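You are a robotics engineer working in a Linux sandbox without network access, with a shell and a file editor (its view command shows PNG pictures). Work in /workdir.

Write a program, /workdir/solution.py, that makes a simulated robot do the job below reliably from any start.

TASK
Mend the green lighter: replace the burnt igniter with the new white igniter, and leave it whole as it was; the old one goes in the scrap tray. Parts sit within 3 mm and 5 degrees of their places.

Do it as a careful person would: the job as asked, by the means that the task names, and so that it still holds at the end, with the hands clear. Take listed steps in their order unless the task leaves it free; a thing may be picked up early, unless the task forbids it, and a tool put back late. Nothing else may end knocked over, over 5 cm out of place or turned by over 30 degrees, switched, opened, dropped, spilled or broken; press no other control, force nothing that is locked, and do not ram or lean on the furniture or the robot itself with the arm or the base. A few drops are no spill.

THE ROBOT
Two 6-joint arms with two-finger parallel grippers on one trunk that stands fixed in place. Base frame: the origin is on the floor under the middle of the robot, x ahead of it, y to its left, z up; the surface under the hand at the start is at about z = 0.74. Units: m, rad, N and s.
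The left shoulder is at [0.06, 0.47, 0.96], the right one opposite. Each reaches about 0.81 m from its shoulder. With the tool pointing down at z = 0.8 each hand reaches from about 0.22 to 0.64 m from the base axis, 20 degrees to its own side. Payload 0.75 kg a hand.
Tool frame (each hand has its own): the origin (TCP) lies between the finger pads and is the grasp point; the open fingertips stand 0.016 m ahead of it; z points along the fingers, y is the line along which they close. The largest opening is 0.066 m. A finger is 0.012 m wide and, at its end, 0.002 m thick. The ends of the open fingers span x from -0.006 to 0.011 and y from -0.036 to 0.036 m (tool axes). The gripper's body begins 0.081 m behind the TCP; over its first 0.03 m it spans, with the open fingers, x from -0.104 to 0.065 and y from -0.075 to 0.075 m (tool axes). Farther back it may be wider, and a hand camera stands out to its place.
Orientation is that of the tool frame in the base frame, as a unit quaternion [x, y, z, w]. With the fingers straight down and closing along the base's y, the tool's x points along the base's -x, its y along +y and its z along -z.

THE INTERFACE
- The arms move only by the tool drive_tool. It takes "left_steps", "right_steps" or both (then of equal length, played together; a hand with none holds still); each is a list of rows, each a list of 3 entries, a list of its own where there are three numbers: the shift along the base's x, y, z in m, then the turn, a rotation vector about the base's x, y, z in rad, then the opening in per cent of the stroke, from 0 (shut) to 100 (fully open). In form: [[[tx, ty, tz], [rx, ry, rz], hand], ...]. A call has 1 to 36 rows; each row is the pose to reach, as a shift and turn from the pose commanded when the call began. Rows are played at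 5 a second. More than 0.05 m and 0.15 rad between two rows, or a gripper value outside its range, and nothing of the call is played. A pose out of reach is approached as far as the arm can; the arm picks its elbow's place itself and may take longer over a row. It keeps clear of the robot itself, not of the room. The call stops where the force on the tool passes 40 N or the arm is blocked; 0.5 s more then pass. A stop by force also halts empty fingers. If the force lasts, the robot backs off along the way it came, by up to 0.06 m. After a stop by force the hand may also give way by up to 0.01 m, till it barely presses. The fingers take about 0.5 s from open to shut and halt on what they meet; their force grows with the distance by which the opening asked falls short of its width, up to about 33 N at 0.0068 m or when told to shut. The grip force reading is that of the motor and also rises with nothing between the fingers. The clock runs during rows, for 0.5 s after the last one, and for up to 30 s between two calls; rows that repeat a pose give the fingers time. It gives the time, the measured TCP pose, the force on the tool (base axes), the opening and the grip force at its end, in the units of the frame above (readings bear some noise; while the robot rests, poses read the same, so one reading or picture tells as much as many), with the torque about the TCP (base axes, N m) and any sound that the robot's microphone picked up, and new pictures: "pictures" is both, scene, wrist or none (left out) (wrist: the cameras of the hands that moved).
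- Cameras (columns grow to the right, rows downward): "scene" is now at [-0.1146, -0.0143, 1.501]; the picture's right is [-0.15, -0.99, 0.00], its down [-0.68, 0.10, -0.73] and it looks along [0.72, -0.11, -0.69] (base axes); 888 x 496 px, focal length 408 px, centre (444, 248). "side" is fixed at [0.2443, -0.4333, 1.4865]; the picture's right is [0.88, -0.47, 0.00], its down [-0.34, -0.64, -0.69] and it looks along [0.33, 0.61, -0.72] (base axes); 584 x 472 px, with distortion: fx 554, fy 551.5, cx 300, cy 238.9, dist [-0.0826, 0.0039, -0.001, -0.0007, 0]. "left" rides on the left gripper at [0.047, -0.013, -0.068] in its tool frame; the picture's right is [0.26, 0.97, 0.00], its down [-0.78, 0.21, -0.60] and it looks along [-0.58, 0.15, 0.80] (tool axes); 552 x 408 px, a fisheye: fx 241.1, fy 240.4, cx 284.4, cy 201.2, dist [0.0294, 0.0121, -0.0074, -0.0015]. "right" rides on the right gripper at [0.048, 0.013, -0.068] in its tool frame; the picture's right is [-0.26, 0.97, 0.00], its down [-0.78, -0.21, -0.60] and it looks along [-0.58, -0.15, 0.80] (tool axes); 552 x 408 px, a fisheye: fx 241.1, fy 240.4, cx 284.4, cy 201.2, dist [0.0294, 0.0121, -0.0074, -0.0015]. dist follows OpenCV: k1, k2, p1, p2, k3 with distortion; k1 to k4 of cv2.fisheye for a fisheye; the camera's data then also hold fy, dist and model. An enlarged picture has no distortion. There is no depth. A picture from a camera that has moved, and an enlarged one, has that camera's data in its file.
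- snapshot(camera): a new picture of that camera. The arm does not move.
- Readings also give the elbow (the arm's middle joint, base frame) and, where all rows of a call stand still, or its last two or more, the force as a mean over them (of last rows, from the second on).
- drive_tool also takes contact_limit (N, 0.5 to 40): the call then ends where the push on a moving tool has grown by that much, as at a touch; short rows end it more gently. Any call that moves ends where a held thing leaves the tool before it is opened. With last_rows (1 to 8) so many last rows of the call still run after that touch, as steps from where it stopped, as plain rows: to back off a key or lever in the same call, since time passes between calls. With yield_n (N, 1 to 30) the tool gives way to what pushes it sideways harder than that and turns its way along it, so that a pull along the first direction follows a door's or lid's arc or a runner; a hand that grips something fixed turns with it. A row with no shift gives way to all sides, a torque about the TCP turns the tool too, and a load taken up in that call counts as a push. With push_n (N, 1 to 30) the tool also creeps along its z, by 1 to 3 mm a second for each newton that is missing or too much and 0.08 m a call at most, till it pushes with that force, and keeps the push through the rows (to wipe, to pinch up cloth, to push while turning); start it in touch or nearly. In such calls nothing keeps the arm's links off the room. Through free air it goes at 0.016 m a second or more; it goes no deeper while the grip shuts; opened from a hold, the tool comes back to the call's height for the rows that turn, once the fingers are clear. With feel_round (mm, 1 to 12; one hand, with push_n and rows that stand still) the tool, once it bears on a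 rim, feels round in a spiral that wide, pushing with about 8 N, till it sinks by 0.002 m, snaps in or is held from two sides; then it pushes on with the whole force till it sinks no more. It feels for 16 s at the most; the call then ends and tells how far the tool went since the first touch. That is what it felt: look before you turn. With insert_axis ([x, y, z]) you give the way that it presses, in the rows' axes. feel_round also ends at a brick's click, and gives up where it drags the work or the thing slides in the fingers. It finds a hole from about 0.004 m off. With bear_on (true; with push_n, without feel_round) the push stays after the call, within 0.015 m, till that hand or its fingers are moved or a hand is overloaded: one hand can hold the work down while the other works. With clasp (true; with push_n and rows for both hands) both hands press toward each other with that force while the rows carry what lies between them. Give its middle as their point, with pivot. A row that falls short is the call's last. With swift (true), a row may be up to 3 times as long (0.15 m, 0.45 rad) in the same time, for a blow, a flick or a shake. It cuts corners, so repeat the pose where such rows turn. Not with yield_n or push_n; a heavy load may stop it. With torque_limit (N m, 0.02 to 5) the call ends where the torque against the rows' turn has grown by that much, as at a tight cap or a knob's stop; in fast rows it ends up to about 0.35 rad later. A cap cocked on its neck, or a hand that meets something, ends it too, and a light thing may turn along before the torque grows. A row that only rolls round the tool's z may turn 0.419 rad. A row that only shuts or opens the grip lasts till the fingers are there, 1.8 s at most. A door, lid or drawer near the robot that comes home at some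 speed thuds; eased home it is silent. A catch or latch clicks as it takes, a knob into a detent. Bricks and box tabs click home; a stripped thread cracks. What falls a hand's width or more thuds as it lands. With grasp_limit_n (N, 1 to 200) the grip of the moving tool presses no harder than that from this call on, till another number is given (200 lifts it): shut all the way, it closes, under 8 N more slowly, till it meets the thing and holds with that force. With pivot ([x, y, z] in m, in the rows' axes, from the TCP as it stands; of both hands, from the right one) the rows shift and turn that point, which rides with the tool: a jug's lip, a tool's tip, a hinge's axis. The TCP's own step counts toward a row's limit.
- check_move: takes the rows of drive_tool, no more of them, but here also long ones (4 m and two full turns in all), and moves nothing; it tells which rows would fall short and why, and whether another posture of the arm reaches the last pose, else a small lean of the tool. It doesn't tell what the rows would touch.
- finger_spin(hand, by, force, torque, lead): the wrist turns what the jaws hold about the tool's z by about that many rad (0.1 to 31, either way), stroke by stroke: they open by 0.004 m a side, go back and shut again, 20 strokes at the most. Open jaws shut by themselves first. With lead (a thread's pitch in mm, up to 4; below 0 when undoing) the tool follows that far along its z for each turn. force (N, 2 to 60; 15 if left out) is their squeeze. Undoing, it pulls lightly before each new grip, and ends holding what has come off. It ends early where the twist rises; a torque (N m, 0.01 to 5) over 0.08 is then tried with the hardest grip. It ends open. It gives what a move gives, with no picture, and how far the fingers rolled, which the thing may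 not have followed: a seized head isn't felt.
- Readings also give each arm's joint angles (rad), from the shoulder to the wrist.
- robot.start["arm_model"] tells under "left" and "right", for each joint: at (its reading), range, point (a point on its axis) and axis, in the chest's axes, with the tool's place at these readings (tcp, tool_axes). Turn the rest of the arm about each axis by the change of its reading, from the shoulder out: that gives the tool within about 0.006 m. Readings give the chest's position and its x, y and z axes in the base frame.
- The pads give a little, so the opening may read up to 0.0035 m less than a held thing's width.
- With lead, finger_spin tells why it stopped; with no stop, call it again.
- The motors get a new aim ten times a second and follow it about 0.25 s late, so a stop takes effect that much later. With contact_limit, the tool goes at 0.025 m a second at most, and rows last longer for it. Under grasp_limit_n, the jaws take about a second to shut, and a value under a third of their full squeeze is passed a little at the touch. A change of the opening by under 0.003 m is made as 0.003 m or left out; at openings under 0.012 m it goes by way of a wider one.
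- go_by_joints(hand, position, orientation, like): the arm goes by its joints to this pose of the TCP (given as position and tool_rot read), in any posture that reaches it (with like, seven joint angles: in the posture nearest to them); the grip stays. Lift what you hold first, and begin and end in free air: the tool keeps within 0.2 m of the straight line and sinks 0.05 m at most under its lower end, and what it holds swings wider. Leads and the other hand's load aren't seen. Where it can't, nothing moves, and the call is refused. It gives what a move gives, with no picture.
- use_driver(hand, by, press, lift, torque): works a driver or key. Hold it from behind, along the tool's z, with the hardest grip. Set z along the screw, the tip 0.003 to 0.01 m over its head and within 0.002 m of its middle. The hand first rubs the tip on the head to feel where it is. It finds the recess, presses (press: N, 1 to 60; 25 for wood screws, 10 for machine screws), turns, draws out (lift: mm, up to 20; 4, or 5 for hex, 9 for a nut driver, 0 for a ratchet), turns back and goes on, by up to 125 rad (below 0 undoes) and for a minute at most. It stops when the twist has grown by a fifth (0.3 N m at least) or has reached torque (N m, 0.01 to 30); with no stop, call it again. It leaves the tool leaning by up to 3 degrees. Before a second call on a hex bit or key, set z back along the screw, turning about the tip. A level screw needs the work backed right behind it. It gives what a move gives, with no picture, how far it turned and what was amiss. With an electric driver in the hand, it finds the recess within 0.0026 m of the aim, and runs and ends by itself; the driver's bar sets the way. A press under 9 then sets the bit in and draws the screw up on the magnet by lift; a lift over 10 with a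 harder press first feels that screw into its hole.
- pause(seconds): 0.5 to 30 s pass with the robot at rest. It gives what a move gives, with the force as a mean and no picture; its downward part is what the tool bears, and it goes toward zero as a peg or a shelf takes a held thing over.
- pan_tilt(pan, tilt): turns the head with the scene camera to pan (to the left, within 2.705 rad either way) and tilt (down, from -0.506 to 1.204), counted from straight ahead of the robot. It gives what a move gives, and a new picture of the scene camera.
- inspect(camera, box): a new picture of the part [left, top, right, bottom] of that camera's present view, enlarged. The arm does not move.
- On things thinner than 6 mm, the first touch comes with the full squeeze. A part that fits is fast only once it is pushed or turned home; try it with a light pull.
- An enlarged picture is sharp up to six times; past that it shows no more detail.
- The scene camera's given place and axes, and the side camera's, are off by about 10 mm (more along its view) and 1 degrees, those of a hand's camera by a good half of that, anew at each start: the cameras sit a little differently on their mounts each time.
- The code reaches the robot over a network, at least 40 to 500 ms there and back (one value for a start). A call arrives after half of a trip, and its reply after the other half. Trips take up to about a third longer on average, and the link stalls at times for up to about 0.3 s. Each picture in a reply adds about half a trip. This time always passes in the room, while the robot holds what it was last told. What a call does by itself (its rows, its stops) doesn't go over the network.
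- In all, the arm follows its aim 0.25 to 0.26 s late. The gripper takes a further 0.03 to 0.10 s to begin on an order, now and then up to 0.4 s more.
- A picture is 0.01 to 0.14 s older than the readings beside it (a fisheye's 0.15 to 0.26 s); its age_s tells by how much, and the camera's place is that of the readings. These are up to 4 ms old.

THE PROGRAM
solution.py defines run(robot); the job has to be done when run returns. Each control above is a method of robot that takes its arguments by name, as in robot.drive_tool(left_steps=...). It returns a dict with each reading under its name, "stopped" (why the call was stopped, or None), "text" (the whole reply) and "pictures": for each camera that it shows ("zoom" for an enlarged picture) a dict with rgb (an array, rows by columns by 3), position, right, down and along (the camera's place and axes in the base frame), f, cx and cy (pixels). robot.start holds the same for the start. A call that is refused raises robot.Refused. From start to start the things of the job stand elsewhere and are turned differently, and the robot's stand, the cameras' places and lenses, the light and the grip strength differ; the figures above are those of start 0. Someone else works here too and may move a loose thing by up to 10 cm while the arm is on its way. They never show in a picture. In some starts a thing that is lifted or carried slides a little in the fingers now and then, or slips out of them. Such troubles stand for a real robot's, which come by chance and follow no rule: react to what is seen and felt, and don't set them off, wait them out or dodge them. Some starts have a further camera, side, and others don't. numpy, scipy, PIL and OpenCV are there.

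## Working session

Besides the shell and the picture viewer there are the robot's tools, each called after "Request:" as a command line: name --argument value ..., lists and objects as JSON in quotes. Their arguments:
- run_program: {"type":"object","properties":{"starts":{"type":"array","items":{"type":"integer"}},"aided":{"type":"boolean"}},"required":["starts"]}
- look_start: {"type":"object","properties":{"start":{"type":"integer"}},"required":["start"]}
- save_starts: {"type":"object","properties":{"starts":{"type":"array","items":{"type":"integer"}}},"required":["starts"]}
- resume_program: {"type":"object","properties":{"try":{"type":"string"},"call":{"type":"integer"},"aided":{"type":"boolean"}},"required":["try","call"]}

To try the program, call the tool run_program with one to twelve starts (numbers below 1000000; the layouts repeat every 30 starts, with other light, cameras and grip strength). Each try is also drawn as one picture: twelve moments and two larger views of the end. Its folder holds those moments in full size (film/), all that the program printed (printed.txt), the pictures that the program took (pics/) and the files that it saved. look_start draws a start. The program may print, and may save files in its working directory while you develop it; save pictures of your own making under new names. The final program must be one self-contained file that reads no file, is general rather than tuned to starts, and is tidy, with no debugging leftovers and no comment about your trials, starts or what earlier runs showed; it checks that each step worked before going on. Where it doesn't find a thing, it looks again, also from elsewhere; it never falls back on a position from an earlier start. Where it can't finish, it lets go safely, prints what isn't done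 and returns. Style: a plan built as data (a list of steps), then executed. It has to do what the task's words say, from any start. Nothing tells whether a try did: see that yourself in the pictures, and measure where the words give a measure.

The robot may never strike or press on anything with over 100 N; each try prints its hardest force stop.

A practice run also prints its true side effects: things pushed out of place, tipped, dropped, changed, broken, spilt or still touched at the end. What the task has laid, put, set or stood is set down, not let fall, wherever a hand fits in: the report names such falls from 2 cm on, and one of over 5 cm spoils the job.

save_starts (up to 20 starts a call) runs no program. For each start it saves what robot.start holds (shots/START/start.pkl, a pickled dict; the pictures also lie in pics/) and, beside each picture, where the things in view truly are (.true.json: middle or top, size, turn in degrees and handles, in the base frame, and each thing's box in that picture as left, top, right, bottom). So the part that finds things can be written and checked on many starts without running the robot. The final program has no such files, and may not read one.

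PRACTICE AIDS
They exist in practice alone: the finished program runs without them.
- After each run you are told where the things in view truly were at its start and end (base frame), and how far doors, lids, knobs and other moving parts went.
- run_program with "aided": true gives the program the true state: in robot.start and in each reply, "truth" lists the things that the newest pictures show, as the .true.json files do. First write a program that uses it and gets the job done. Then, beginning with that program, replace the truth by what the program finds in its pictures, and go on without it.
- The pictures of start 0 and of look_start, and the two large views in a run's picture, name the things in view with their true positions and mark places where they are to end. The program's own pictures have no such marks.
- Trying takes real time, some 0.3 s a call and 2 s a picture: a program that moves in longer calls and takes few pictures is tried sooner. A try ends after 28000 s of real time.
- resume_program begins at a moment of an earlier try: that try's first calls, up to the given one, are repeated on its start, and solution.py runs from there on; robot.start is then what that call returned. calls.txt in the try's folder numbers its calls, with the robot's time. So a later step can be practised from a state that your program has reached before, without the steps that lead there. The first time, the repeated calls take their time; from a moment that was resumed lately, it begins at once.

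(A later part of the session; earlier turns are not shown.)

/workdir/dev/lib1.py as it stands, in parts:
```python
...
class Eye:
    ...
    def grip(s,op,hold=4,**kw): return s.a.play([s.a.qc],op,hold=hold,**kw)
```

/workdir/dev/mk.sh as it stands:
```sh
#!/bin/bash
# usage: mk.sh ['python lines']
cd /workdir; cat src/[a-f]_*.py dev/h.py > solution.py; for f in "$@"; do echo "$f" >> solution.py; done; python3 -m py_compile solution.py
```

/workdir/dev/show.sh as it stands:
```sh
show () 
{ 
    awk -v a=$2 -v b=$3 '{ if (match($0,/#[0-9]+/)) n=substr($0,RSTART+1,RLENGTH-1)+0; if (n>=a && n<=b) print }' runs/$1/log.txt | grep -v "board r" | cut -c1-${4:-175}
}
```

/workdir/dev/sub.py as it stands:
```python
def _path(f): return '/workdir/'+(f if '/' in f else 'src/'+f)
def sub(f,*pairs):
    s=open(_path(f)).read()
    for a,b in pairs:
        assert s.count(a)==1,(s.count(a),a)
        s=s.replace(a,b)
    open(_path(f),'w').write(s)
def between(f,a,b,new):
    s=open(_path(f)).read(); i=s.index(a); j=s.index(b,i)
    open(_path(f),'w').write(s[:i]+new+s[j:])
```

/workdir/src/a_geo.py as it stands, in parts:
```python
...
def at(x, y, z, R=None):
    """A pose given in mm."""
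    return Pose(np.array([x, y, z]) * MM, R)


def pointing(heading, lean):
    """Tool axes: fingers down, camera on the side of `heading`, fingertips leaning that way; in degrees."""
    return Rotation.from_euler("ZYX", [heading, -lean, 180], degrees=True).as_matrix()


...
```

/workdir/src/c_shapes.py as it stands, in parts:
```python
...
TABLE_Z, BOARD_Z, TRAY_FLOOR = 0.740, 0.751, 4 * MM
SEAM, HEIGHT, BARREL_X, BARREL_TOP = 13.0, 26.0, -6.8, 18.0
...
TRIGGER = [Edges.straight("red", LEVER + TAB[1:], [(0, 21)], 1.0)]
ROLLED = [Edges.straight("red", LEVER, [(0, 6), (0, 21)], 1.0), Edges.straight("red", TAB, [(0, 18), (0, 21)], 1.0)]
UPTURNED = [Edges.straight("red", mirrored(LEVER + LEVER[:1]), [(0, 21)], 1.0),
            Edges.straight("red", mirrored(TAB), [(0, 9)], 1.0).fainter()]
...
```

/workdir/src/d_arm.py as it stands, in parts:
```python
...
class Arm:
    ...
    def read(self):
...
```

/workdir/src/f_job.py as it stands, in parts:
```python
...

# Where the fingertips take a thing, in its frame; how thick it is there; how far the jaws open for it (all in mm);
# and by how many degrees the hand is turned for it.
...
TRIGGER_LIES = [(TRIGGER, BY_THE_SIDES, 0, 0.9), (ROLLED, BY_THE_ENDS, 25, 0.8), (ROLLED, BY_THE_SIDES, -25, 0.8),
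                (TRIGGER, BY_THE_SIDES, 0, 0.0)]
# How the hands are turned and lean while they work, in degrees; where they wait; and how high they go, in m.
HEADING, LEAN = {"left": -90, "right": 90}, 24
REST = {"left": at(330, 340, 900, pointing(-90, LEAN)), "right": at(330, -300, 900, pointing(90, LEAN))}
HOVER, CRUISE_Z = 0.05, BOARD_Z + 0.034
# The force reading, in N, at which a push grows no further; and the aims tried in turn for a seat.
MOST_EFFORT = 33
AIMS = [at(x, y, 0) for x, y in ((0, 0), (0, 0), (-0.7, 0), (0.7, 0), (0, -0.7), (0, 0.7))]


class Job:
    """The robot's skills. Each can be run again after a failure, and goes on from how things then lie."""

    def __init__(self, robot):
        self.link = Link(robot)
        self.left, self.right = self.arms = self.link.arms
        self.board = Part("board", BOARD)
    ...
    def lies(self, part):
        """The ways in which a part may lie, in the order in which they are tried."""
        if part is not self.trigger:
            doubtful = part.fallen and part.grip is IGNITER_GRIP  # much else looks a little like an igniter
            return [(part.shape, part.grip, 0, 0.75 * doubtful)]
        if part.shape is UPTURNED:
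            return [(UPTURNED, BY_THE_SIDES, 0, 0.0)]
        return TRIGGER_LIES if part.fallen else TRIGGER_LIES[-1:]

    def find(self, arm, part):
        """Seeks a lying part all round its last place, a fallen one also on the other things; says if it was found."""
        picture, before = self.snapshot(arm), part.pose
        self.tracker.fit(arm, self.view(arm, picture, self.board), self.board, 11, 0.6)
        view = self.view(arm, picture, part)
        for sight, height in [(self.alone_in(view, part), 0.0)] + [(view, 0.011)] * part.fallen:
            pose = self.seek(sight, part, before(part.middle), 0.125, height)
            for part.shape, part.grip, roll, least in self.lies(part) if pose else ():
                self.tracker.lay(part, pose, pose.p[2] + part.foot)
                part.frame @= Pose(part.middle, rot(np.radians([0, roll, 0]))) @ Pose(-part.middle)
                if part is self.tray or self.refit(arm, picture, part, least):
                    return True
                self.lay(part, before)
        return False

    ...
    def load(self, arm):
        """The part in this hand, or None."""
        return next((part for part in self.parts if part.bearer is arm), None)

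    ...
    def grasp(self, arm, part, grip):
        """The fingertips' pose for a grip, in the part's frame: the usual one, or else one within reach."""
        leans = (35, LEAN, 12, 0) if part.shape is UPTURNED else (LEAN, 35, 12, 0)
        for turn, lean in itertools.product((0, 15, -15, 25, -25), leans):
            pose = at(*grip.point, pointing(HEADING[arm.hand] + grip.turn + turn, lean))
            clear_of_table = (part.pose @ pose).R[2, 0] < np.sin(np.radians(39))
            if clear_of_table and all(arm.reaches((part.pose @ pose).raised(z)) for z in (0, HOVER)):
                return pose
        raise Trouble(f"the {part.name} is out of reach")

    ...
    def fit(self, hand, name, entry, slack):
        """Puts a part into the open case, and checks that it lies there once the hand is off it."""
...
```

```bash
cd /workdir; . dev/show.sh; show 106_start135 166 232 150 | sed 's/ e\[[^]]*\]//'; echo ......; show 106_start135 336 346 190
```

```text
  #167 t181 R n3 tip[360.0 -65.4 848.3] F[7 8 -4] w65.9  miss [3.0 1.7 3.3 0.5 -0.1 -0.0] 
    seek trigger 0.00 None
    seek trigger 0.76 [360.2 -58.1 745.0][0.0 0.0 -3.3]
    fit[1] #168 R trigger r4 NO 0.71 n108 chi3 d[-0.0 -0.0 0.0 0.0 0.0 -0.0] tipd[0.0 0.0 0.0] 
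    fit[2] #168 R trigger r11 NO 0.71 n108 chi3 d[-0.0 -0.0 0.0 0.0 0.0 -0.0] tipd[0.0 0.0 0.0] 
    fit[3] #168 R trigger r24 NO 0.72 n109 chi2 d[-0.0 -0.0 0.0 0.0 0.0 -0.0] tipd[0.0 0.0 0.0] 
    fit[4] #168 R trigger r4 ok 0.86 n130 chi3 d[-2.3 2.4 -6.6 0.7 -0.1 -1.3] tipd[0.3 -0.3 0.1] [352.7 -55.7 740.8][1.7 24.9 -4.3]
  #169 t188 R n15 tip[353.0 -31.5 809.2] F[-13 -14 1] w50.0  miss [0.4 2.5 -1.5 0.1 1.3 -0.4] 
    fit[5] #170 R trigger r4 ok 0.86 n130 chi2 d[0.7 1.6 -2.5 0.4 -0.7 -0.3] tipd[-0.2 -0.8 1.3] [353.0 -55.0 739.7][2.2 24.3 -4.5]
  #171 t190 R n2 tip[349.9 -37.8 781.6] F[13 14 -3] w50.0  miss [-2.6 -4.6 -4.0 -0.6 0.5 0.9] 
    fit[7] #172 R trigger r4 ok 0.83 n118 chi0 d[-0.1 -0.0 0.1 0.5 -0.4 -0.1] tipd[0.0 -0.0 -0.0] [352.8 -54.8 739.6][2.7 24.0 -4.4]
  #173 t191 R n2 tip[352.0 -33.5 774.9] F[4 2 4] w50.0  miss [-0.3 -0.0 2.3 -0.1 0.1 0.1] 
  #174 t192 R n2 tip[351.4 -34.2 763.2] F[-3 -4 2] w50.0  miss [-0.9 -0.8 -0.4 -0.4 0.2 -0.1] touch
  #175 t193 R n2 tip[351.4 -34.4 760.5] F[-4 -3 2] w50.0  miss [-0.9 -1.0 0.9 -0.4 0.3 -0.1] touch
    fit[9] #176 R trigger r4 ok 0.82 n120 chi0 d[0.1 -0.3 -0.0 0.2 -0.1 0.1] tipd[-0.0 0.0 -0.0] [352.8 -55.1 739.4][2.9 23.9 -4.3]
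  #177 t195 R n5 tip[351.7 -33.9 760.4] F[-4 -5 5] w39.1 
    fit[11] #178 R trigger(held) r4 ok 0.95 n106 chi0 d[0.3 -0.2 -0.1 0.0 -0.4 -0.0] tipd[0.0 0.0 0.0] [353.1 -55.3 739.3][2.9 23.5 -4.3]
  #179 t196 R n2 tip[351.0 -34.4 764.5] F[-4 -4 -3] w39.1  miss [-0.7 -0.5 0.1 -0.6 0.3 -0.0] touch
  #180 t197 R n2 tip[352.8 -33.5 767.5] F[5 5 -5] w39.1  miss [1.1 0.4 -4.9 -0.1 0.2 -0.4] touch
  #181 t198 R n3 tip[353.5 -32.1 797.1] F[3 2 -5] w39.1  miss [1.7 1.8 -3.0 0.1 -0.1 -0.0] 
  #182 t200 R n5 tip[352.0 -131.1 801.3] F[10 10 -3] w39.1  miss [-2.9 -3.3 4.6 0.2 0.3 0.6] 
  #183 t201 R n5 tip[354.6 -221.5 801.5] F[7 7 -4] w39.1  miss [-1.9 2.0 5.2 0.4 -0.4 1.0] 
    fit[13] #184 R trigger(held) r4 ok 0.96 n107 chi2 d[-0.7 -0.1 -0.6 0.5 0.8 -0.4] tipd[0.0 0.0 0.0] [365.4 -243.1 783.5][1.0 0.4 0.6]
  #185 t203 R n3 tip[355.8 -223.2 766.1] F[2 1 3] w39.1  miss [-1.0 0.1 0.5 0.1 0.6 0.2] 
  #186 t204 R n2 tip[356.8 -224.2 757.2] F[2 1 4] w39.1  miss [-0.0 -1.0 0.5 -0.1 0.2 -0.1] 
  #187 t204 R n2 tip[356.3 -224.7 749.5] F[3 1 4] w39.1  miss [-0.5 -1.4 -0.6 0.1 -0.1 -0.1] touch
  #188 t205 R n2 tip[356.9 -224.1 749.1] F[-6 -4 7] w39.1  miss [0.1 -0.9 1.5 0.2 -0.1 -0.1] touch
  #189 t207 R n5 tip[356.8 -224.3 747.6] F[-4 -4 3] w50.0 
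  #190 t208 R n2 tip[358.3 -222.8 759.1] F[-1 -2 -6] w50.0  miss [1.5 1.5 -0.5 0.3 -0.5 0.1] touch
  #191 t209 R n3 tip[359.9 -225.6 791.7] F[-1 0 -6] w50.0  miss [3.1 -1.3 -1.3 0.6 -0.6 -0.5] 
!!! the trigger lay askew
  #192 t213 R n16 tip[365.9 -258.0 836.6] F[9 3 -3] w65.9  miss [-4.2 -2.2 -0.9 -1.2 -0.6 -0.5] 
    seek trigger 0.39 None
  #194 t215 R n5 tip[351.6 -279.7 908.2] F[0 1 -5] w65.9  miss [1.5 1.1 0.7 0.1 -0.1 -0.6] 
    seek trigger 0.42 None
  #196 t218 R n5 tip[299.9 -222.8 907.4] F[9 5 0] w65.9  miss [-0.3 -2.0 -0.1 -0.0 -0.3 0.2] 
    seek trigger 0.78 [369.3 -246.2 734.0][0.0 0.0 0.0]
    fit[18] #197 R trigger r4 NO 0.70 n85 chi1 d[0.0 -0.0 0.0 0.0 0.0 0.0] tipd[0.0 0.0 0.0] 
    fit[19] #197 R trigger r11 ok 0.70 n85 chi0 d[-1.5 0.6 0.9 0.0 0.0 -1.3] tipd[0.3 0.1 -0.9] [368.1 -245.6 734.0][0.0 -0.0 -1.3]
  #198 t220 R n7 tip[366.4 -215.3 795.4] F[-6 -4 4] w40.9  miss [-4.9 -0.7 -5.1 -0.5 0.7 0.1] 
    fit[20] #199 R trigger r4 ok 0.89 n135 chi4 d[1.2 -0.6 3.1 0.1 -0.0 0.5] tipd[-0.2 0.2 -3.2] [369.1 -246.1 734.0][0.0 -0.0 -0.8]
  #200 t221 R n2 tip[371.7 -215.4 775.7] F[-6 -3 3] w40.9  miss [0.3 -0.6 -0.8 -0.0 0.2 -0.2] 
    fit[22] #201 R trigger r4 NO 0.00 n0 chi0 d[0.0 -0.0 0.0 -0.0 0.0 0.0] tipd[0.0 0.0 0.0] 
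    fit[23] #201 R trigger r11 NO 0.00 n0 chi0 d[0.0 -0.0 0.0 -0.0 0.0 0.0] tipd[0.0 0.0 0.0] 
    fit[24] #201 R trigger r24 NO 0.00 n0 chi0 d[0.0 -0.0 0.0 -0.0 0.0 0.0] tipd[0.0 0.0 0.0] 
!!! the trigger isn't where it should be
  #202 t223 R n5 tip[372.4 -215.4 775.9] F[-5 -2 3] w52.9 
  #203 t224 R n2 tip[376.6 -214.5 787.8] F[-1 0 -6] w52.9  miss [4.2 0.8 -0.1 0.3 -0.4 -0.1] touch
  #204 t225 R n2 tip[375.1 -214.4 796.8] F[7 4 -5] w52.9  miss [2.7 1.0 0.9 0.4 -0.5 0.5] 
  #205 t227 R n4 tip[373.8 -255.0 846.0] F[7 3 -5] w65.9  miss [2.4 0.4 0.9 0.2 0.0 -0.6] 
    seek trigger 0.73 [328.9 -297.8 734.0][0.0 0.0 0.0]
    fit[26] #206 R trigger r4 ok 0.87 n132 chi1 d[-0.1 -0.2 0.8 0.0 0.1 -0.4] tipd[-0.1 0.1 -0.7] [329.0 -297.9 734.0][0.0 0.0 -0.4]
  #207 t229 R n4 tip[331.7 -267.4 802.6] F[0 -1 3] w40.9  miss [0.0 -0.5 2.0 0.1 0.2 0.3] 
    fit[27] #208 R trigger r4 ok 0.87 n132 chi0 d[-0.7 -0.8 0.1 -0.0 -0.0 0.5] tipd[0.2 0.1 -0.1] [328.4 -298.5 734.0][0.0 0.0 0.1]
  #209 t230 R n3 tip[329.8 -267.3 778.8] F[2 0 4] w40.9  miss [-1.7 -0.2 2.2 -0.2 0.2 0.1] 
    fit[29] #210 R trigger r4 ok 0.86 n131 chi0 d[0.2 -0.1 0.1 0.0 -0.0 0.3] tipd[-0.0 0.0 -0.1] [329.4 -298.2 734.1][0.0 0.0 0.3]
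  #211 t231 R n2 tip[330.3 -269.9 762.8] F[0 1 4] w40.9  miss [-1.3 -2.7 -0.8 -0.2 0.3 0.1] 
  #212 t232 R n2 tip[332.0 -267.1 753.4] F[-5 -4 4] w40.9  miss [0.4 0.1 -1.2 0.1 0.2 0.1] 
  #213 t233 R n2 tip[330.4 -265.7 749.0] F[3 0 3] w40.9  miss [-1.2 1.4 -1.6 0.1 -0.3 0.1] 
    fit[31] #214 R trigger r4 ok 0.84 n127 chi5 d[-0.2 -0.0 -1.7 0.0 -0.0 -0.3] tipd[-0.0 0.1 1.6] [329.1 -298.1 734.0][0.0 -0.0 -0.0]
  #215 t235 R n5 tip[330.1 -265.6 750.5] F[3 1 6] w29.8 
    fit[33] #216 R trigger(held) r4 ok 0.95 n111 chi2 d[-1.1 0.3 -0.6 0.7 -0.8 -0.2] tipd[0.0 0.0 0.0] [328.1 -297.8 733.4][0.7 -0.8 -0.3]
  #217 t236 R n2 tip[331.6 -265.6 754.9] F[5 3 -6] w29.8  miss [1.5 -0.0 0.5 -0.0 -0.4 0.0] touch
  #218 t237 R n2 tip[331.9 -265.6 763.4] F[4 2 -6] w29.8  miss [1.8 0.0 0.9 0.0 -0.5 0.0] touch
  #219 t238 R n3 tip[333.0 -264.4 796.6] F[-1 -1 -6] w29.8  miss [2.9 1.2 0.5 -0.1 -0.6 -0.1] 
  #220 t240 R n5 tip[339.3 -182.1 793.0] F[-4 -4 2] w29.8  miss [-1.7 -0.6 -2.2 0.0 -0.0 0.2] 
  #221 t241 R n5 tip[348.8 -100.2 788.5] F[-6 -6 2] w29.8  miss [-0.3 -1.5 -5.2 -0.4 -0.1 -0.1] 
  #222 t243 R n5 tip[357.1 -17.3 792.8] F[-7 -8 1] w29.8  miss [-0.1 -1.4 0.6 -0.6 -0.2 -0.1] 
  #223 t244 R n3 tip[356.9 -16.8 792.9] F[-4 -4 3] w37.8 
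  #224 t246 R n5 tip[356.9 -16.3 793.0] F[-3 -4 2] w0.0 
  #225 t248 R n5 tip[357.3 -16.8 792.7] F[-6 -7 1] w12.0 
  #226 t249 R n2 tip[356.3 -16.0 803.3] F[-2 -1 -5] w12.0  miss [-0.9 0.9 -1.5 0.0 0.3 -0.1] touch
  #227 t250 R n2 tip[358.1 -17.3 809.8] F[0 2 -5] w12.0  miss [0.9 -0.5 -2.9 0.0 0.3 -0.1] 
  #230 t251 R n4 tip[359.7 -56.6 847.4] F[6 8 -3] w65.9  miss [3.0 1.9 2.4 0.4 -0.1 -0.2] 
    seek trigger 0.00 None
    seek trigger 0.87 [352.3 -48.9 745.0][0.0 0.0 -9.8]
    fit[36] #231 R trigger r4 NO 0.89 n135 chi2 d[0.0 0.0 -0.0 -0.0 -0.0 0.0] tipd[0.0 0.0 0.0] 
    fit[37] #231 R trigger r11 NO 0.89 n135 chi1 d[0.0 0.0 -0.0 -0.0 -0.0 0.0] tipd[0.0 0.0 0.0] 
    fit[38] #231 R trigger r24 NO 0.89 n135 chi1 d[0.0 0.0 -0.0 -0.0 -0.0 0.0] tipd[0.0 0.0 0.0] 
    fit[39] #231 R trigger r4 ok 0.89 n135 chi3 d[2.2 -0.3 -2.6 -3.0 -12.6 1.5] tipd[-0.3 0.1 0.4] [348.8 -48.0 745.1][0.0 12.1 -8.5]
  #232 t259 R n15 tip[344.2 -23.8 813.4] F[-13 -15 0] w50.0  miss [-1.8 1.4 -0.0 0.0 1.5 0.2] 
......
  #337 t371 R n4 tip[362.1 -90.8 848.4] F[7 7 -4] w65.5  e[2 -26 14 1 0 -2] miss [2.7 -0.0 3.4 0.3 -0.2 -0.1] 
    seek trigger 0.00 None
    seek trigger 0.83 [359.2 -74.0 745.0][0.0 0.0 3.3]
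    fit[91] #338 R trigger r4 NO 0.77 n117 chi2 d[-0.0 0.0 -0.0 0.0 -0.0 -0.0] tipd[0.0 0.0 0.0] 
    fit[92] #338 R trigger r11 NO 0.64 n97 chi0 d[-0.0 0.0 -0.0 0.0 -0.0 -0.0] tipd[0.0 0.0 0.0] 
    fit[93] #338 R trigger r24 NO 0.74 n113 chi4 d[-0.0 0.0 -0.0 0.0 -0.0 -0.0] tipd[0.0 0.0 0.0] 
    fit[94] #338 R trigger r4 ok 0.94 n143 chi7 d[4.4 -0.1 0.8 -5.0 -17.3 4.0] tipd[-0.4 0.0 0.1] [357.7 -74.3 748.2][-6.9 7.8 5.9]
  #339 t379 R n17 tip[346.0 -51.0 809.3] F[-12 -15 1] w49.6  e[11 -25 47 -21 -39 -1] miss [-1.7 0.5 -4.6 -0.5 1.9 0.0] 
    fit[95] #340 R trigger r4 ok 0.94 n132 chi5 d[2.9 2.0 2.0 -5.3 -2.1 1.1] tipd[-1.5 -1.1 -0.5] [359.0 -73.6 749.7][-12.5 6.1 6.5]
  #341 t380 R n2 tip[347.3 -49.8 789.7] F[-12 -16 2] w49.6  e[9 -21 41 -19 -38 3] miss [-1.1 0.2 0.5 -0.1 -0.1 0.1] 
    fit[97] #342 R trigger r4 ok 0.93 n128 chi1 d[0.1 -0.7 1.7 -2.0 -0.5 0.3] tipd[0.0 0.1 -0.3] [359.5 -74.7 751.5][-14.5 5.7 6.5]
  #343 t381 R n2 tip[349.1 -51.3 777.6] F[-11 -16 2] w49.6  e[10 -21 44 -21 -41 2] miss [-0.1 -0.2 0.8 -0.0 0.1 -0.1] 
!!! the right hand can't reach there
  #344 t383 R n5 tip[348.4 -52.0 775.1] F[-6 -9 -1] w61.5  e[10 -24 40 -21 -38 2]
  #345 t384 R n2 tip[352.1 -47.3 796.1] F[1 -1 -3] w61.5  e[10 -73 102 -21 -68 1] miss [3.7 4.7 9.0 0.8 -0.6 0.1] touch
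  #346 t385 R n2 tip[351.0 -49.0 796.8] F[11 15 -3] w61.5  e[10 -84 111 -21 -71 1] miss [2.6 3.0 1.7 0.3 -0.3 0.1] 
```

```bash
cd /workdir; grep -n -i "stop" runs/106_start135/log.txt | cut -c1-250; . dev/show.sh; show 106_start135 346 374 190 | grep -v "fit\[" | head -50; python3 - <<'EOF'
import pickle,glob
s=pickle.load(open(sorted(glob.glob('/workdir/shots/*/start.pkl'))[0],'rb')); print(s['arm_model']['right']['range'])
EOF
```

```text
  #346 t385 R n2 tip[351.0 -49.0 796.8] F[11 15 -3] w61.5  e[10 -84 111 -21 -71 1] miss [2.6 3.0 1.7 0.3 -0.3 0.1] 
  #347 t389 R n17 tip[350.0 -98.2 845.6] F[8 7 -3] w65.5  e[4 -28 12 -4 -5 3] miss [-10.8 -15.7 -2.4 -0.6 -1.7 -0.3] 
    seek trigger 0.00 None
    seek trigger 0.78 [361.2 -75.3 745.0][0.0 0.0 6.5]
  #349 t397 R n17 tip[349.5 -51.5 808.6] F[-12 -16 1] w49.6  e[10 -37 78 -17 -58 -7] miss [0.8 -0.1 -1.9 -0.8 1.6 -0.3] 
  #351 t399 R n2 tip[348.1 -53.2 789.2] F[4 4 3] w49.6  e[10 -30 82 -19 -67 1] miss [-1.3 -1.2 1.2 -0.0 0.4 0.4] 
  #353 t400 R n2 tip[349.0 -50.9 776.2] F[-6 -9 2] w49.6  e[9 -32 71 -20 -52 5] miss [-0.2 1.2 -0.4 0.3 -0.1 0.1] 
!!! the right hand can't reach there
  #354 t401 R n5 tip[349.2 -50.7 776.1] F[-11 -15 2] w61.5  e[9 -39 83 -21 -61 5]
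  #355 t402 R n2 tip[351.6 -47.9 790.2] F[-5 -5 -3] w61.5  e[9 -85 108 -20 -69 4] miss [2.4 2.8 2.1 0.4 -0.3 0.0] touch
  #356 t403 R n2 tip[349.8 -49.3 793.7] F[8 11 -3] w61.5  e[7 -94 121 -19 -71 4] miss [0.6 1.4 -2.4 -0.2 -0.0 0.1] 
  #357 t407 R n17 tip[350.2 -98.0 848.7] F[6 7 -3] w65.5  e[2 -33 27 6 -15 -7] miss [-10.7 -14.7 0.8 -0.6 -1.7 -0.5] 
    seek trigger 0.00 None
    seek trigger 0.80 [361.3 -74.5 745.0][0.0 0.0 6.5]
  #359 t415 R n17 tip[346.7 -52.5 806.5] F[-13 -15 0] w49.6  e[10 -24 48 -21 -41 -9] miss [-1.8 -1.3 -4.4 -0.3 2.1 -0.2] 
  #361 t417 R n2 tip[350.0 -48.8 787.6] F[-12 -17 2] w49.6  e[8 -37 72 -24 -53 1] miss [0.7 3.0 -0.6 0.5 -0.0 0.3] 
!!! the right hand can't reach there
  #363 t421 R n17 tip[352.8 -94.1 847.9] F[8 7 -2] w65.5  e[1 -30 14 0 -7 -2] miss [-8.0 -11.1 0.3 -0.6 -1.8 0.2] 
    seek trigger 0.00 None
    seek trigger 0.80 [360.4 -74.2 745.0][0.0 0.0 6.5]
  #365 t429 R n17 tip[348.4 -52.7 808.7] F[-12 -16 0] w49.6  e[9 -33 62 -17 -49 -5] miss [0.4 -1.2 -3.3 -0.7 1.8 -0.1] 
  #367 t430 R n2 tip[351.8 -50.6 790.7] F[-5 -6 3] w49.6  e[14 -35 76 -21 -58 7] miss [2.9 1.4 2.0 0.7 -0.1 0.1] 
!!! the right hand can't reach there
  #369 t434 R n17 tip[353.6 -93.0 847.2] F[7 7 -3] w65.5  e[2 -30 17 5 -8 -3] miss [-7.4 -9.7 0.3 -0.5 -1.9 -0.0] 
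    seek trigger 0.00 None
    seek trigger 0.77 [360.6 -74.6 745.0][0.0 0.0 6.5]
  #371 t443 R n17 tip[347.1 -52.1 807.1] F[-12 -16 1] w49.6  e[13 -34 64 -24 -49 -8] miss [-0.9 -0.7 -4.1 -0.3 2.4 -0.4] 
  #373 t444 R n2 tip[349.4 -51.6 787.8] F[-12 -18 1] w49.6  e[11 -32 60 -18 -44 7] miss [0.5 0.1 -0.3 0.1 -0.2 0.6] 
!!! the right hand can't reach there
   TRUTH gas tank [357 68 752] y-95 t0 | white ign [485 284 757] y-90 t0 | red trigg [360 -44 762] y-82 t19 | green cas [370 204 746] y-89 t0 | nose coll [339 -156 752] y0 t90 | burnt ign [3
[[-3.05433, 3.05433], [-1.81514, 1.22173], [0.0, 0.0], [0.03491, 3.10669], [-3.05433, 3.05433], [-1.8326, 2.19911], [-3.05433, 3.05433]]
```

```bash
cd /workdir; grep -n -i -B6 -A3 "stop" runs/105_start135/log.txt | cut -c1-220 | head -30; cat > /tmp/e.py <<'EOF'
exec(open('/workdir/dev/sub.py').read())
between('src/f_job.py','# Where the fingertips take a thing','# The force reading','''# How the hands are turned and lean while they work, in degrees; where they wait; and how high they go, in m.
HEADING, LEAN = {"left": -90, "right": 90}, 24
REST = {"left": at(330, 340, 900, pointing(-90, LEAN)), "right": at(330, -300, 900, pointing(90, LEAN))}
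HOVER, CRUISE_Z = 0.05, BOARD_Z + 0.034
# Where the fingertips take a thing, in its frame; how thick it is there; how far the jaws open for it (all in mm);
# and how the hand is turned for it, and may lean.
Grip = namedtuple("Grip", "point width opening turn leans", defaults=[0, (LEAN, 35, 12, 0)])
OVER_BARREL, BARREL_GRIP = Grip((BARREL_X, -44, BARREL_TOP + 6), 0, 5), Grip((BARREL_X, -44, 7), 10, 25)
IGNITER_GRIP, IGNITER_SEAT = Grip((0, 0, 8), 10.7, 22), at(6.0, 63.5, 9)
BY_THE_SIDES, BY_THE_ENDS = Grip((2.45, 31, 16.5), 29.8, 41), Grip((-10, 21.85, 17), 39.5, 50, 90, (-15, -25))
# How a fallen trigger may lie: its outline, its grip, its roll in degrees, and the share of its edges that must fit.
FACE_UP = [(TRIGGER, BY_THE_SIDES, 0, 0.85), (ROLLED, BY_THE_ENDS, 25, 0.8), (ROLLED, BY_THE_SIDES, -25, 0.8),
           (TRIGGER, BY_THE_SIDES, 0, 0.0)]
FACE_DOWN = [(UPTURNED, BY_THE_SIDES._replace(leans=(35, LEAN, 12, 0)), 0, 0.0)]
''')
sub('src/f_job.py',
('''        if part.shape is UPTURNED:
            return [(UPTURNED, BY_THE_SIDES, 0, 0.0)]
        return TRIGGER_LIES if part.fallen else TRIGGER_LIES[-1:]
''','''        return FACE_DOWN if part.shape is UPTURNED else FACE_UP if part.fallen else FACE_UP[-1:]
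'''),
('''            for part.shape, part.grip, roll, least in self.lies(part) if pose else ():
''','''            for shape, grip, roll, least in self.lies(part) if pose else ():
                part.shape, part.grip = shape, grip
'''),
('''        leans = (35, LEAN, 12, 0) if part.shape is UPTURNED else (LEAN, 35, 12, 0)
''',''),
('(0, 15, -15, 25, -25), leans)','(0, 15, -15, 25, -25), grip.leans)'))
EOF
python3 /tmp/e.py;  bash dev/mk.sh "$(cat dev/drop5.txt)" "ND=4" "def PATCH(j): del j.dropped" "RESUME=[('105_start133',52,5),('105_start134',51,5),('106_start135',52,5),('105_start136',50,5),('105_start137',50,5),('105_start138',52,5),('105_start138',51,5)]"; awk 'length>120' src/*.py
```

```text
167-    fit[57] #121 R lighter r4 ok 0.97 n38 chi0 d[0.5 -0.2 0.1 -0.0 0.0 0.2] tipd[0.1 -0.0 -0.1] [354.2 -45.9 740.0][-0.0 0.0 -4.2]
168-    fit[58] #121 R board r6 ok 1.00 n17 chi0 d[0.1 0.1 0.1 -0.0 -0.0 0.0] tipd[-0.1 -0.0 -0.1] 
169-  #122 t130 R n2 tip[343.5 -89.8 759.8] F[-5 -6 5] w4.8  e[-10 35 -8 106 -14 -117] miss [0.2 0.8 2.1 0.2 0.0 -0.3] touch
170-  #123 t131 R n2 tip[344.2 -89.9 759.1] F[0 0 15] w4.8  e[-10 51 9 103 -13 -113]
171-  #124 t132 R n2 tip[344.3 -89.8 758.9] F[2 -1 17] w4.8  e[-8 56 9 91 -11 -103]
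172-  #125 t133 L n2 tip[356.4 -25.1 760.6] F[-3 2 -14] w49.6  e[-5 -52 5 52 -32 -53]
173:  #126 t134 R n2 tip[343.8 -89.3 758.1] F[0 0 4] w4.8 heard: pop stopped in row 2 (right hand): the force on the tool passed its limit at 40 N (the readings are from after the stop); the commanded pose is now the me
174-  #127 t136 L n3 tip[357.2 -28.0 794.9] F[8 -11 -4] w49.6  e[-4 -33 4 11 -5 -11] miss [0.9 -3.4 5.0 -1.5 -0.2 0.1] 
175-  #128 t138 R n5 tip[344.2 -89.6 758.4] F[-2 -1 0] w17.0  e[3 0 0 -7 -3 9]
176-  #129 t138 R n2 tip[342.7 -82.7 767.4] F[3 3 -6] w17.0  e[2 -24 0 5 5 -12] miss [-1.5 6.9 -3.0 2.0 0.1 0.4] touch
```

Request:
resume_program --try "106_start135" --call 336 --aided true

```text
start 135: the program ran to its end; ended at 861 s after 272 calls; force stops 0; side effects: gl shell was pushed out of place; picture: runs/107_start135/film.png
truly, at the start (base frame, m): white igniter middle [0.485, 0.284, 0.757], turned -90.0 degrees; red trigger middle [0.575, 0.171, 0.764], turned -90.0 degrees; green case cover middle [0.572, 0.202, 0.771], turned -90.0 degrees; nose collar middle [0.565, 0.116, 0.764], turned 88.0 degrees; scrap tray top [0.485, -0.135, 0.755], turned -90.0 degrees; scrap tray middle [0.485, -0.135, 0.762], turned -90.0 degrees; gas lighter board middle [0.555, 0.12, 0.745], turned -90.0 degrees; green lighter middle [0.572, 0.146, 0.76], turned -90.0 degrees
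truly, at the end (base frame, m): gas tank middle [0.353, 0.046, 0.752], turned -94.0 degrees; white igniter middle [0.485, 0.284, 0.757], turned -90.0 degrees; red trigger middle [0.358, -0.048, 0.758], turned 177.0 degrees; green case cover middle [0.37, 0.204, 0.746], turned -89.0 degrees; nose collar middle [0.338, -0.163, 0.752], turned 0.0 degrees; burnt igniter middle [0.362, 0.0, 0.755], turned -94.0 degrees; scrap tray top [0.485, -0.135, 0.755], turned -90.0 degrees; scrap tray middle [0.485, -0.135, 0.762], turned -90.0 degrees; green lighter middle [0.352, -0.063, 0.749], turned -94.0 degrees; gas lighter board middle [0.555, 0.12, 0.745], turned -90.0 degrees
resumed ('106_start135', 52, 5)
  trouble the trigger lay askew
drop 0.16 call 398 [358 -47 756] y-92 t23
  trouble the right hand can't reach there
  trouble the right hand can't reach there
drop 0.15 call 448 [359 -37 753] y-92 t0
drop 0.17 call 471 [364 -46 756] y-84 t23
  trouble the right hand can't reach there
drop 0.02 call 512 [358 -48 758] y177 t90
TROUBLE 5 call 524 the trigger can't be found
TROUBLE 5 call 536 the trigger can't be found
TROUBLE 5 call 548 the trigger can't be found
TROUBLE 5 call 560 the trigger can't be found
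TROUBLE 5 call 572 the trigger can't be found
TROUBLE 5 call 584 the trigger can't be found
TROUBLE 5 call 596 the trigger can't be found
TROUBLE 5 call 608 the trigger can't be found
NOT DONE 5
5@336 cpu 216
```

Request:
resume_program --try "105_start134" --call 210 --aided true

```text
start 134: the program ran to its end; ended at 491 s after 226 calls; force stops 0; side effects: gl shell was pushed out of place; picture: runs/108_start134/film.png
truly, at the start (base frame, m): white igniter middle [0.485, 0.284, 0.757], turned -90.0 degrees; green case cover middle [0.572, 0.202, 0.771], turned -90.0 degrees; nose collar middle [0.565, 0.116, 0.764], turned 88.0 degrees; scrap tray top [0.485, -0.135, 0.755], turned -90.0 degrees; green lighter middle [0.572, 0.146, 0.76], turned -90.0 degrees; gas lighter board middle [0.555, 0.12, 0.745], turned -90.0 degrees; scrap tray middle [0.485, -0.135, 0.762], turned -90.0 degrees
truly, at the end (base frame, m): gas tank middle [0.361, 0.059, 0.752], turned -92.0 degrees; white igniter middle [0.485, 0.284, 0.757], turned -90.0 degrees; red trigger middle [0.375, -0.23, 0.747], turned -90.0 degrees; green case cover middle [0.375, 0.202, 0.746], turned -90.0 degrees; nose collar middle [0.355, -0.165, 0.752], turned -2.0 degrees; burnt igniter middle [0.372, 0.014, 0.755], turned -92.0 degrees; scrap tray top [0.485, -0.135, 0.755], turned -90.0 degrees; scrap tray middle [0.485, -0.135, 0.762], turned -90.0 degrees; green lighter middle [0.365, -0.049, 0.749], turned -92.0 degrees; gas lighter board middle [0.555, 0.12, 0.745], turned -90.0 degrees
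resumed ('105_start134', 51, 5)
  trouble the trigger isn't where it should be
drop 0.10 call 258 [371 -39 754] y-94 t26
  trouble the trigger lay askew
drop 0.13 call 307 [372 -39 755] y-73 t29
  trouble the trigger lay askew
drop 0.19 call 364 [379 -57 760] y-90 t0
drop 0.13 call 387 [366 -47 756] y-96 t34
TROUBLE 5 call 412 the trigger lay askew
5@210 6@436 cpu 27
```

Request:
resume_program --try "105_start136" --call 174 --aided true

```text
start 136: the program ran to its end; ended at 435 s after 227 calls; force stops 0; side effects: gl shell was pushed out of place; picture: runs/109_start136/film.png
truly, at the start (base frame, m): white igniter middle [0.485, 0.284, 0.757], turned -90.0 degrees; red trigger middle [0.575, 0.171, 0.764], turned -90.0 degrees; green case cover middle [0.572, 0.202, 0.771], turned -90.0 degrees; nose collar middle [0.565, 0.116, 0.764], turned 88.0 degrees; scrap tray top [0.485, -0.135, 0.755], turned -90.0 degrees; scrap tray middle [0.485, -0.135, 0.762], turned -90.0 degrees; gas lighter board middle [0.555, 0.12, 0.745], turned -90.0 degrees; green lighter middle [0.572, 0.146, 0.76], turned -90.0 degrees
truly, at the end (base frame, m): gas tank middle [0.361, 0.071, 0.752], turned -91.0 degrees; white igniter middle [0.485, 0.284, 0.757], turned -90.0 degrees; red trigger middle [0.375, -0.226, 0.747], turned -90.0 degrees; green case cover middle [0.374, 0.216, 0.746], turned -90.0 degrees; nose collar middle [0.357, -0.16, 0.752], turned 0.0 degrees; burnt igniter middle [0.373, 0.026, 0.755], turned -91.0 degrees; scrap tray top [0.485, -0.135, 0.755], turned -90.0 degrees; scrap tray middle [0.485, -0.135, 0.762], turned -90.0 degrees; green lighter middle [0.366, -0.038, 0.749], turned -91.0 degrees; gas lighter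 board middle [0.555, 0.12, 0.745], turned -90.0 degrees
resumed ('105_start136', 50, 5)
  trouble the trigger lay askew
drop 0.11 call 236 [363 -22 756] y-126 t24
drop 0.13 call 271 [357 -46 760] y-95 t0
drop 0.12 call 294 [370 -32 755] y-105 t25
  trouble the trigger lay askew
drop 0.11 call 347 [371 -30 755] y-103 t25
TROUBLE 5 call 373 the trigger lay askew
5@174 6@401 cpu 26
```

Request:
resume_program --try "105_start138" --call 236 --aided true

```text
start 138: the program ran to its end; ended at 602 s after 281 calls; force stops 0; side effects: gl shell was pushed out of place; picture: runs/110_start138/film.png
truly, at the start (base frame, m): white igniter middle [0.485, 0.284, 0.757], turned -90.0 degrees; red trigger middle [0.575, 0.171, 0.764], turned -90.0 degrees; green case cover middle [0.572, 0.202, 0.771], turned -90.0 degrees; nose collar middle [0.565, 0.116, 0.764], turned 88.0 degrees; scrap tray top [0.485, -0.135, 0.755], turned -90.0 degrees; scrap tray middle [0.485, -0.135, 0.762], turned -90.0 degrees; gas lighter board middle [0.555, 0.12, 0.745], turned -90.0 degrees; green lighter middle [0.572, 0.146, 0.76], turned -90.0 degrees
truly, at the end (base frame, m): gas tank middle [0.37, 0.063, 0.752], turned -94.0 degrees; white igniter middle [0.485, 0.284, 0.757], turned -90.0 degrees; red trigger middle [0.373, -0.224, 0.747], turned -90.0 degrees; green case cover middle [0.378, 0.196, 0.746], turned -90.0 degrees; nose collar middle [0.356, -0.169, 0.752], turned -4.0 degrees; burnt igniter middle [0.38, 0.018, 0.755], turned -94.0 degrees; scrap tray top [0.486, -0.135, 0.755], turned -90.0 degrees; scrap tray middle [0.486, -0.135, 0.762], turned -90.0 degrees; green lighter middle [0.369, -0.046, 0.749], turned -94.0 degrees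; gas lighter board middle [0.555, 0.12, 0.745], turned -90.0 degrees
resumed ('105_start138', 51, 5)
  trouble the trigger lay askew
  trouble a move was stopped: stopped in row 3 (right hand): the held thing left the tool;
  trouble the trigger lay askew
drop 0.12 call 338 [378 -33 753] y-94 t26
  trouble the trigger lay askew
drop 0.15 call 394 [352 -53 760] y-86 t0
drop 0.02 call 421 [374 -27 756] y-75 t15
  trouble the trigger lay askew
drop 0.10 call 480 [359 -54 760] y-97 t0
5@236 6@517 cpu 31
```

```bash
cd /workdir; cp -r src old/src_110; . dev/show.sh; show 107_start135 398 432 170 | sed 's/ d\[.*tipd\[[^]]*\]//' | grep -v " NO "
```

```text
  #399 t439 R n4 tip[362.4 -84.0 848.8] F[8 8 -4] w65.9  e[-1 -30 17 4 -4 -10] miss [-0.3 -1.0 3.8 0.1 0.1 -0.0] 
    seek trigger 0.00 None
    seek trigger 0.74 [355.4 -77.3 745.0][0.0 0.0 0.0]
    fit[41] #400 R trigger r11 ok 0.82 n124 chi4 [358.0 -73.4 736.8][5.9 -15.1 -2.0]
  #401 t445 R n4 tip[354.4 -46.0 804.1] F[-4 -7 3] w40.9  e[2 8 -8 1 -3 5] miss [-2.4 -1.7 -2.5 -0.3 -0.1 0.6] 
    fit[42] #402 R trigger r4 ok 0.92 n140 chi4 [358.6 -75.2 737.1][2.3 -18.6 -3.7]
  #403 t446 R n2 tip[356.8 -44.3 782.0] F[-3 -7 3] w40.9  e[1 10 -6 -2 -5 6] miss [-0.3 0.8 1.4 0.1 0.0 -0.0] 
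    fit[44] #404 R trigger r4 ok 0.90 n137 chi4 [359.1 -74.4 736.7][6.9 -20.0 -3.8]
!!! the right hand can't reach there
  #405 t448 R n5 tip[357.1 -44.1 782.2] F[-3 -7 4] w52.9  e[1 9 -5 2 -4 2]
  #406 t448 R n2 tip[356.5 -43.1 795.4] F[0 -1 -6] w52.9  e[-2 -28 -4 5 -1 -3] miss [-0.7 1.1 1.3 -0.1 -0.1 0.1] touch
  #407 t449 R n2 tip[357.4 -43.9 802.0] F[0 0 -6] w52.9  e[-4 -30 -3 3 5 0] miss [0.2 0.2 -0.2 0.0 -0.0 0.0] 
  #408 t451 R n5 tip[359.2 -86.7 844.3] F[6 6 -4] w65.9  e[-3 -29 11 9 4 -14] miss [1.1 -0.9 0.4 -0.2 0.1 -0.6] 
    seek trigger 0.00 None
    seek trigger 0.75 [354.8 -77.0 745.0][0.0 0.0 0.0]
    fit[48] #409 R trigger r11 ok 0.95 n145 chi6 [359.7 -73.6 741.6][9.2 -20.0 -3.6]
  #410 t457 R n5 tip[357.7 -46.4 811.2] F[2 2 4] w40.9  e[7 6 11 -15 -7 19] miss [0.3 -0.7 -1.7 -0.1 0.1 0.4] 
    fit[49] #411 R trigger r4 ok 0.99 n132 chi2 [360.5 -74.1 740.3][9.2 -20.8 -4.3]
  #412 t458 R n2 tip[357.4 -44.6 788.3] F[2 1 2] w40.9  e[9 9 16 7 -18 1] miss [0.1 1.0 2.0 0.1 0.2 0.3] 
    fit[51] #413 R trigger r4 ok 1.00 n132 chi1 [359.9 -73.5 738.6][7.7 -22.2 -4.4]
!!! the right hand can't reach there
  #414 t460 R n6 tip[356.3 -83.5 853.8] F[-1 -1 -5] w65.9  e[-1 -29 -1 -1 3 -2] miss [0.9 2.4 1.4 0.4 -0.3 -0.6] 
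    seek trigger 0.00 None
    seek trigger 0.74 [355.3 -77.0 745.0][0.0 0.0 0.0]
    fit[55] #415 R trigger r11 ok 0.88 n133 chi6 [360.3 -73.8 742.7][9.5 -21.6 -3.7]
  #416 t466 R n6 tip[354.3 -45.3 813.2] F[1 1 2] w40.9  e[4 9 15 32 -8 -37] miss [-3.2 0.6 -0.8 -0.0 0.7 0.5] 
    fit[56] #417 R trigger r4 ok 0.98 n149 chi1 [359.8 -73.8 742.0][7.9 -21.9 -4.4]
  #418 t467 R n3 tip[358.5 -46.6 786.8] F[-4 -6 4] w40.9  e[8 5 3 40 -11 -38] miss [2.1 -1.6 -2.0 -0.4 -0.2 -0.0] 
    fit[58] #419 R trigger r4 ok 0.98 n121 chi2 [360.4 -72.7 740.7][8.6 -22.4 -4.1]
  #420 t468 R n2 tip[357.3 -45.1 773.4] F[1 1 4] w40.9  e[5 6 18 38 5 -44] miss [0.5 -0.4 -0.5 -0.3 0.1 -0.5] 
  #421 t470 R n2 tip[358.2 -43.8 768.3] F[-4 -4 6] w40.9  e[1 11 2 27 -1 -29] miss [1.4 0.9 3.4 0.4 -0.5 0.1] touch
  #422 t470 R n2 tip[357.8 -43.3 763.0] F[-2 -2 4] w40.9  e[5 7 2 6 -3 -11] miss [1.0 1.4 2.2 0.5 -0.5 -0.1] touch
    fit[61] #423 R trigger r11 ok 1.00 n152 chi4 [367.2 -70.1 738.4][10.9 -24.4 0.8]
  #424 t472 R n2 tip[362.6 -44.5 773.0] F[-1 -2 -5] w40.9  e[4 -32 -2 11 1 -10] miss [1.7 -1.7 0.3 0.1 -0.4 -0.2] 
  #425 t472 R n2 tip[358.7 -43.2 763.3] F[-4 -4 5] w40.9  e[8 7 -9 0 -8 -1] miss [-2.3 -0.5 -0.4 0.3 0.2 0.1] touch
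  #426 t474 R n2 tip[358.6 -43.3 760.1] F[-4 -5 5] w40.9  e[8 10 -8 13 -13 -17] miss [-2.4 -0.5 0.4 0.2 0.4 0.0] touch
    fit[63] #427 R trigger r4 ok 1.00 n147 chi1 [368.1 -70.8 738.3][10.7 -23.5 0.8]
  #428 t475 R n2 tip[361.5 -43.1 773.1] F[0 0 -6] w40.9  e[4 -32 -3 3 -14 -2] miss [-0.7 0.2 0.4 0.4 0.1 0.1] 
  #429 t476 R n2 tip[360.9 -43.4 762.2] F[-3 -5 5] w40.9  e[8 4 -3 8 -14 -6] miss [-1.3 -0.0 -1.4 -0.1 0.0 0.2] touch
  #430 t477 R n2 tip[361.4 -43.9 759.8] F[-5 -4 6] w40.9  e[6 8 -4 21 -9 -19] miss [-0.9 -0.5 0.2 0.0 0.2 0.3] touch
    fit[66] #431 R trigger r11 ok 0.95 n140 chi2 [373.2 -70.2 738.6][10.9 -24.9 4.1]
  #432 t478 R n2 tip[365.1 -43.4 772.0] F[-1 0 -5] w40.9  e[3 -32 -3 2 -9 -1] miss [-0.0 -0.2 -0.3 -0.0 0.0 -0.1] 
```

```bash
cd /workdir; . dev/show.sh; show 107_start135 500 526 170 | sed 's/ d\[.*tipd\[[^]]*\]//' | grep -v " NO "; awk '$1>=510 && $1<=518' runs/107_start135/calls.txt; ls runs/107_start135/pics | grep png | sed -n 40,70p | tr '\n' ' '
```

```text
  #500 t551 R n5 tip[362.8 -44.2 758.3] F[-1 -4 4] w29.8  e[2 14 -6 -17 -5 17]
    fit[109] #501 R trigger(held) r4 ok 0.99 n118 chi0 [369.0 -72.6 737.7][8.3 -21.4 3.0]
  #502 t552 R n2 tip[363.0 -43.2 762.3] F[-1 -2 -6] w29.8  e[2 -29 -1 -23 0 26] miss [0.2 1.0 -0.1 0.0 0.1 -0.0] touch
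  #503 t553 R n2 tip[362.4 -45.7 769.3] F[4 6 -7] w29.8  e[4 -26 6 -27 4 34] miss [-0.4 -1.5 -1.1 -0.1 0.2 0.1] touch
  #504 t554 R n3 tip[364.0 -42.5 798.9] F[0 -2 -7] w29.8  e[7 -34 4 -4 -2 7] miss [1.2 1.7 -0.6 -0.1 -0.1 -0.2] 
  #505 t556 R n6 tip[359.0 -17.5 793.7] F[-8 -10 1] w29.8  e[-4 6 -5 12 8 -6] miss [-0.2 -0.5 -2.5 -0.4 -0.5 -0.4] 
  #506 t557 R n3 tip[359.4 -16.8 793.8] F[-8 -10 1] w37.8  e[-1 2 1 1 2 3]
  #507 t559 R n5 tip[359.4 -17.3 793.8] F[-6 -9 1] w0.0  e[0 1 4 3 -3 3]
  #508 t560 R n5 tip[359.5 -17.2 793.9] F[-3 -5 2] w12.0  e[0 1 4 3 -3 0]
  #509 t561 R n2 tip[361.6 -16.2 805.4] F[0 -1 -6] w12.0  e[3 -44 14 5 -6 -1] miss [2.1 0.9 -0.5 -0.2 0.3 0.1] touch
  #510 t562 R n2 tip[360.9 -16.8 812.3] F[8 12 -3] w12.0  e[5 -42 21 4 1 0] miss [1.4 0.3 -1.5 -0.1 0.2 0.1] 
  #513 t564 R n4 tip[360.0 -59.0 848.6] F[7 9 -2] w65.5  e[2 -35 20 10 -15 -11] miss [1.0 -0.7 3.6 0.1 0.2 -0.1] 
    seek trigger 0.16 None
    seek trigger 0.37 None
  #515 t570 R n4 tip[339.8 -82.0 917.3] F[7 7 -2] w65.5  e[0 -31 21 6 -1 -9] miss [0.8 1.4 2.3 0.4 -0.4 -0.2] 
    seek trigger 0.14 None
    seek trigger 0.38 None
  #517 t575 R n5 tip[288.9 -21.7 913.9] F[-5 -9 -2] w65.5  e[4 1 12 7 -11 -7] miss [-0.0 1.6 -1.1 -0.1 0.0 0.2] 
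    seek trigger 0.00 None
    seek trigger 0.35 None
  #519 t582 R n7 tip[318.4 -152.9 958.2] F[8 6 -1] w65.5  e[-1 -30 25 5 -4 -9] miss [-0.6 0.5 3.2 0.5 -0.2 0.1] 
    seek trigger 0.10 None
    seek trigger 0.43 None
  #521 t588 R n8 tip[326.9 -298.8 904.0] F[8 4 -2] w65.5  e[-2 -13 18 -4 -10 -8] miss [-3.1 1.2 4.0 0.6 -0.1 -0.0] 
    seek trigger 0.37 None
    seek trigger 0.36 None
    seek trigger 0.37 None
   TRUTH gas tank [353 46 752] y-94 t0 | white ign [485 284 757] y-90 t0 | red trigg [358 -48 758] y177 t90 | green cas [370 204 746] y-89 t0 | nose coll [338 -163 752] y
!!! TROUBLE the trigger can't be found
=== 5 take the trigger out (call 524)
  #525 t602 R n12 tip[357.4 -61.9 834.0] F[-7 -8 0] w65.5  e[4 12 -12 -7 7 8] miss [-1.5 -3.5 -11.0 -0.8 0.1 0.3] 
    seek trigger 0.19 None
    seek trigger 0.38 None
510 562.4 s drive_tool
511 562.4 s snapshot
512 562.5 s snapshot
513 564.0 s drive_tool
514 564.0 s snapshot
515 569.6 s drive_tool
516 569.6 s snapshot
517 575.4 s drive_tool
518 575.5 s snapshot
519_scene.png 521_right.png 523_right.png 525_right.png 531_right.png 533_right.png 535_right.png 539_right.png 544_right.png 548_right.png 550_right.png 560_right.png 561_scene.png 563_right.png 565_right.png 567_right.png 569_right.png 571_scene.png 572_scene.png 573_scene.png 575_right.png 577_right.png 579_right.png 581_right.png 583_scene.png 584_scene.png 585_scene.png 587_right.png 589_right.png 591_right.png 593_right.png 
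```

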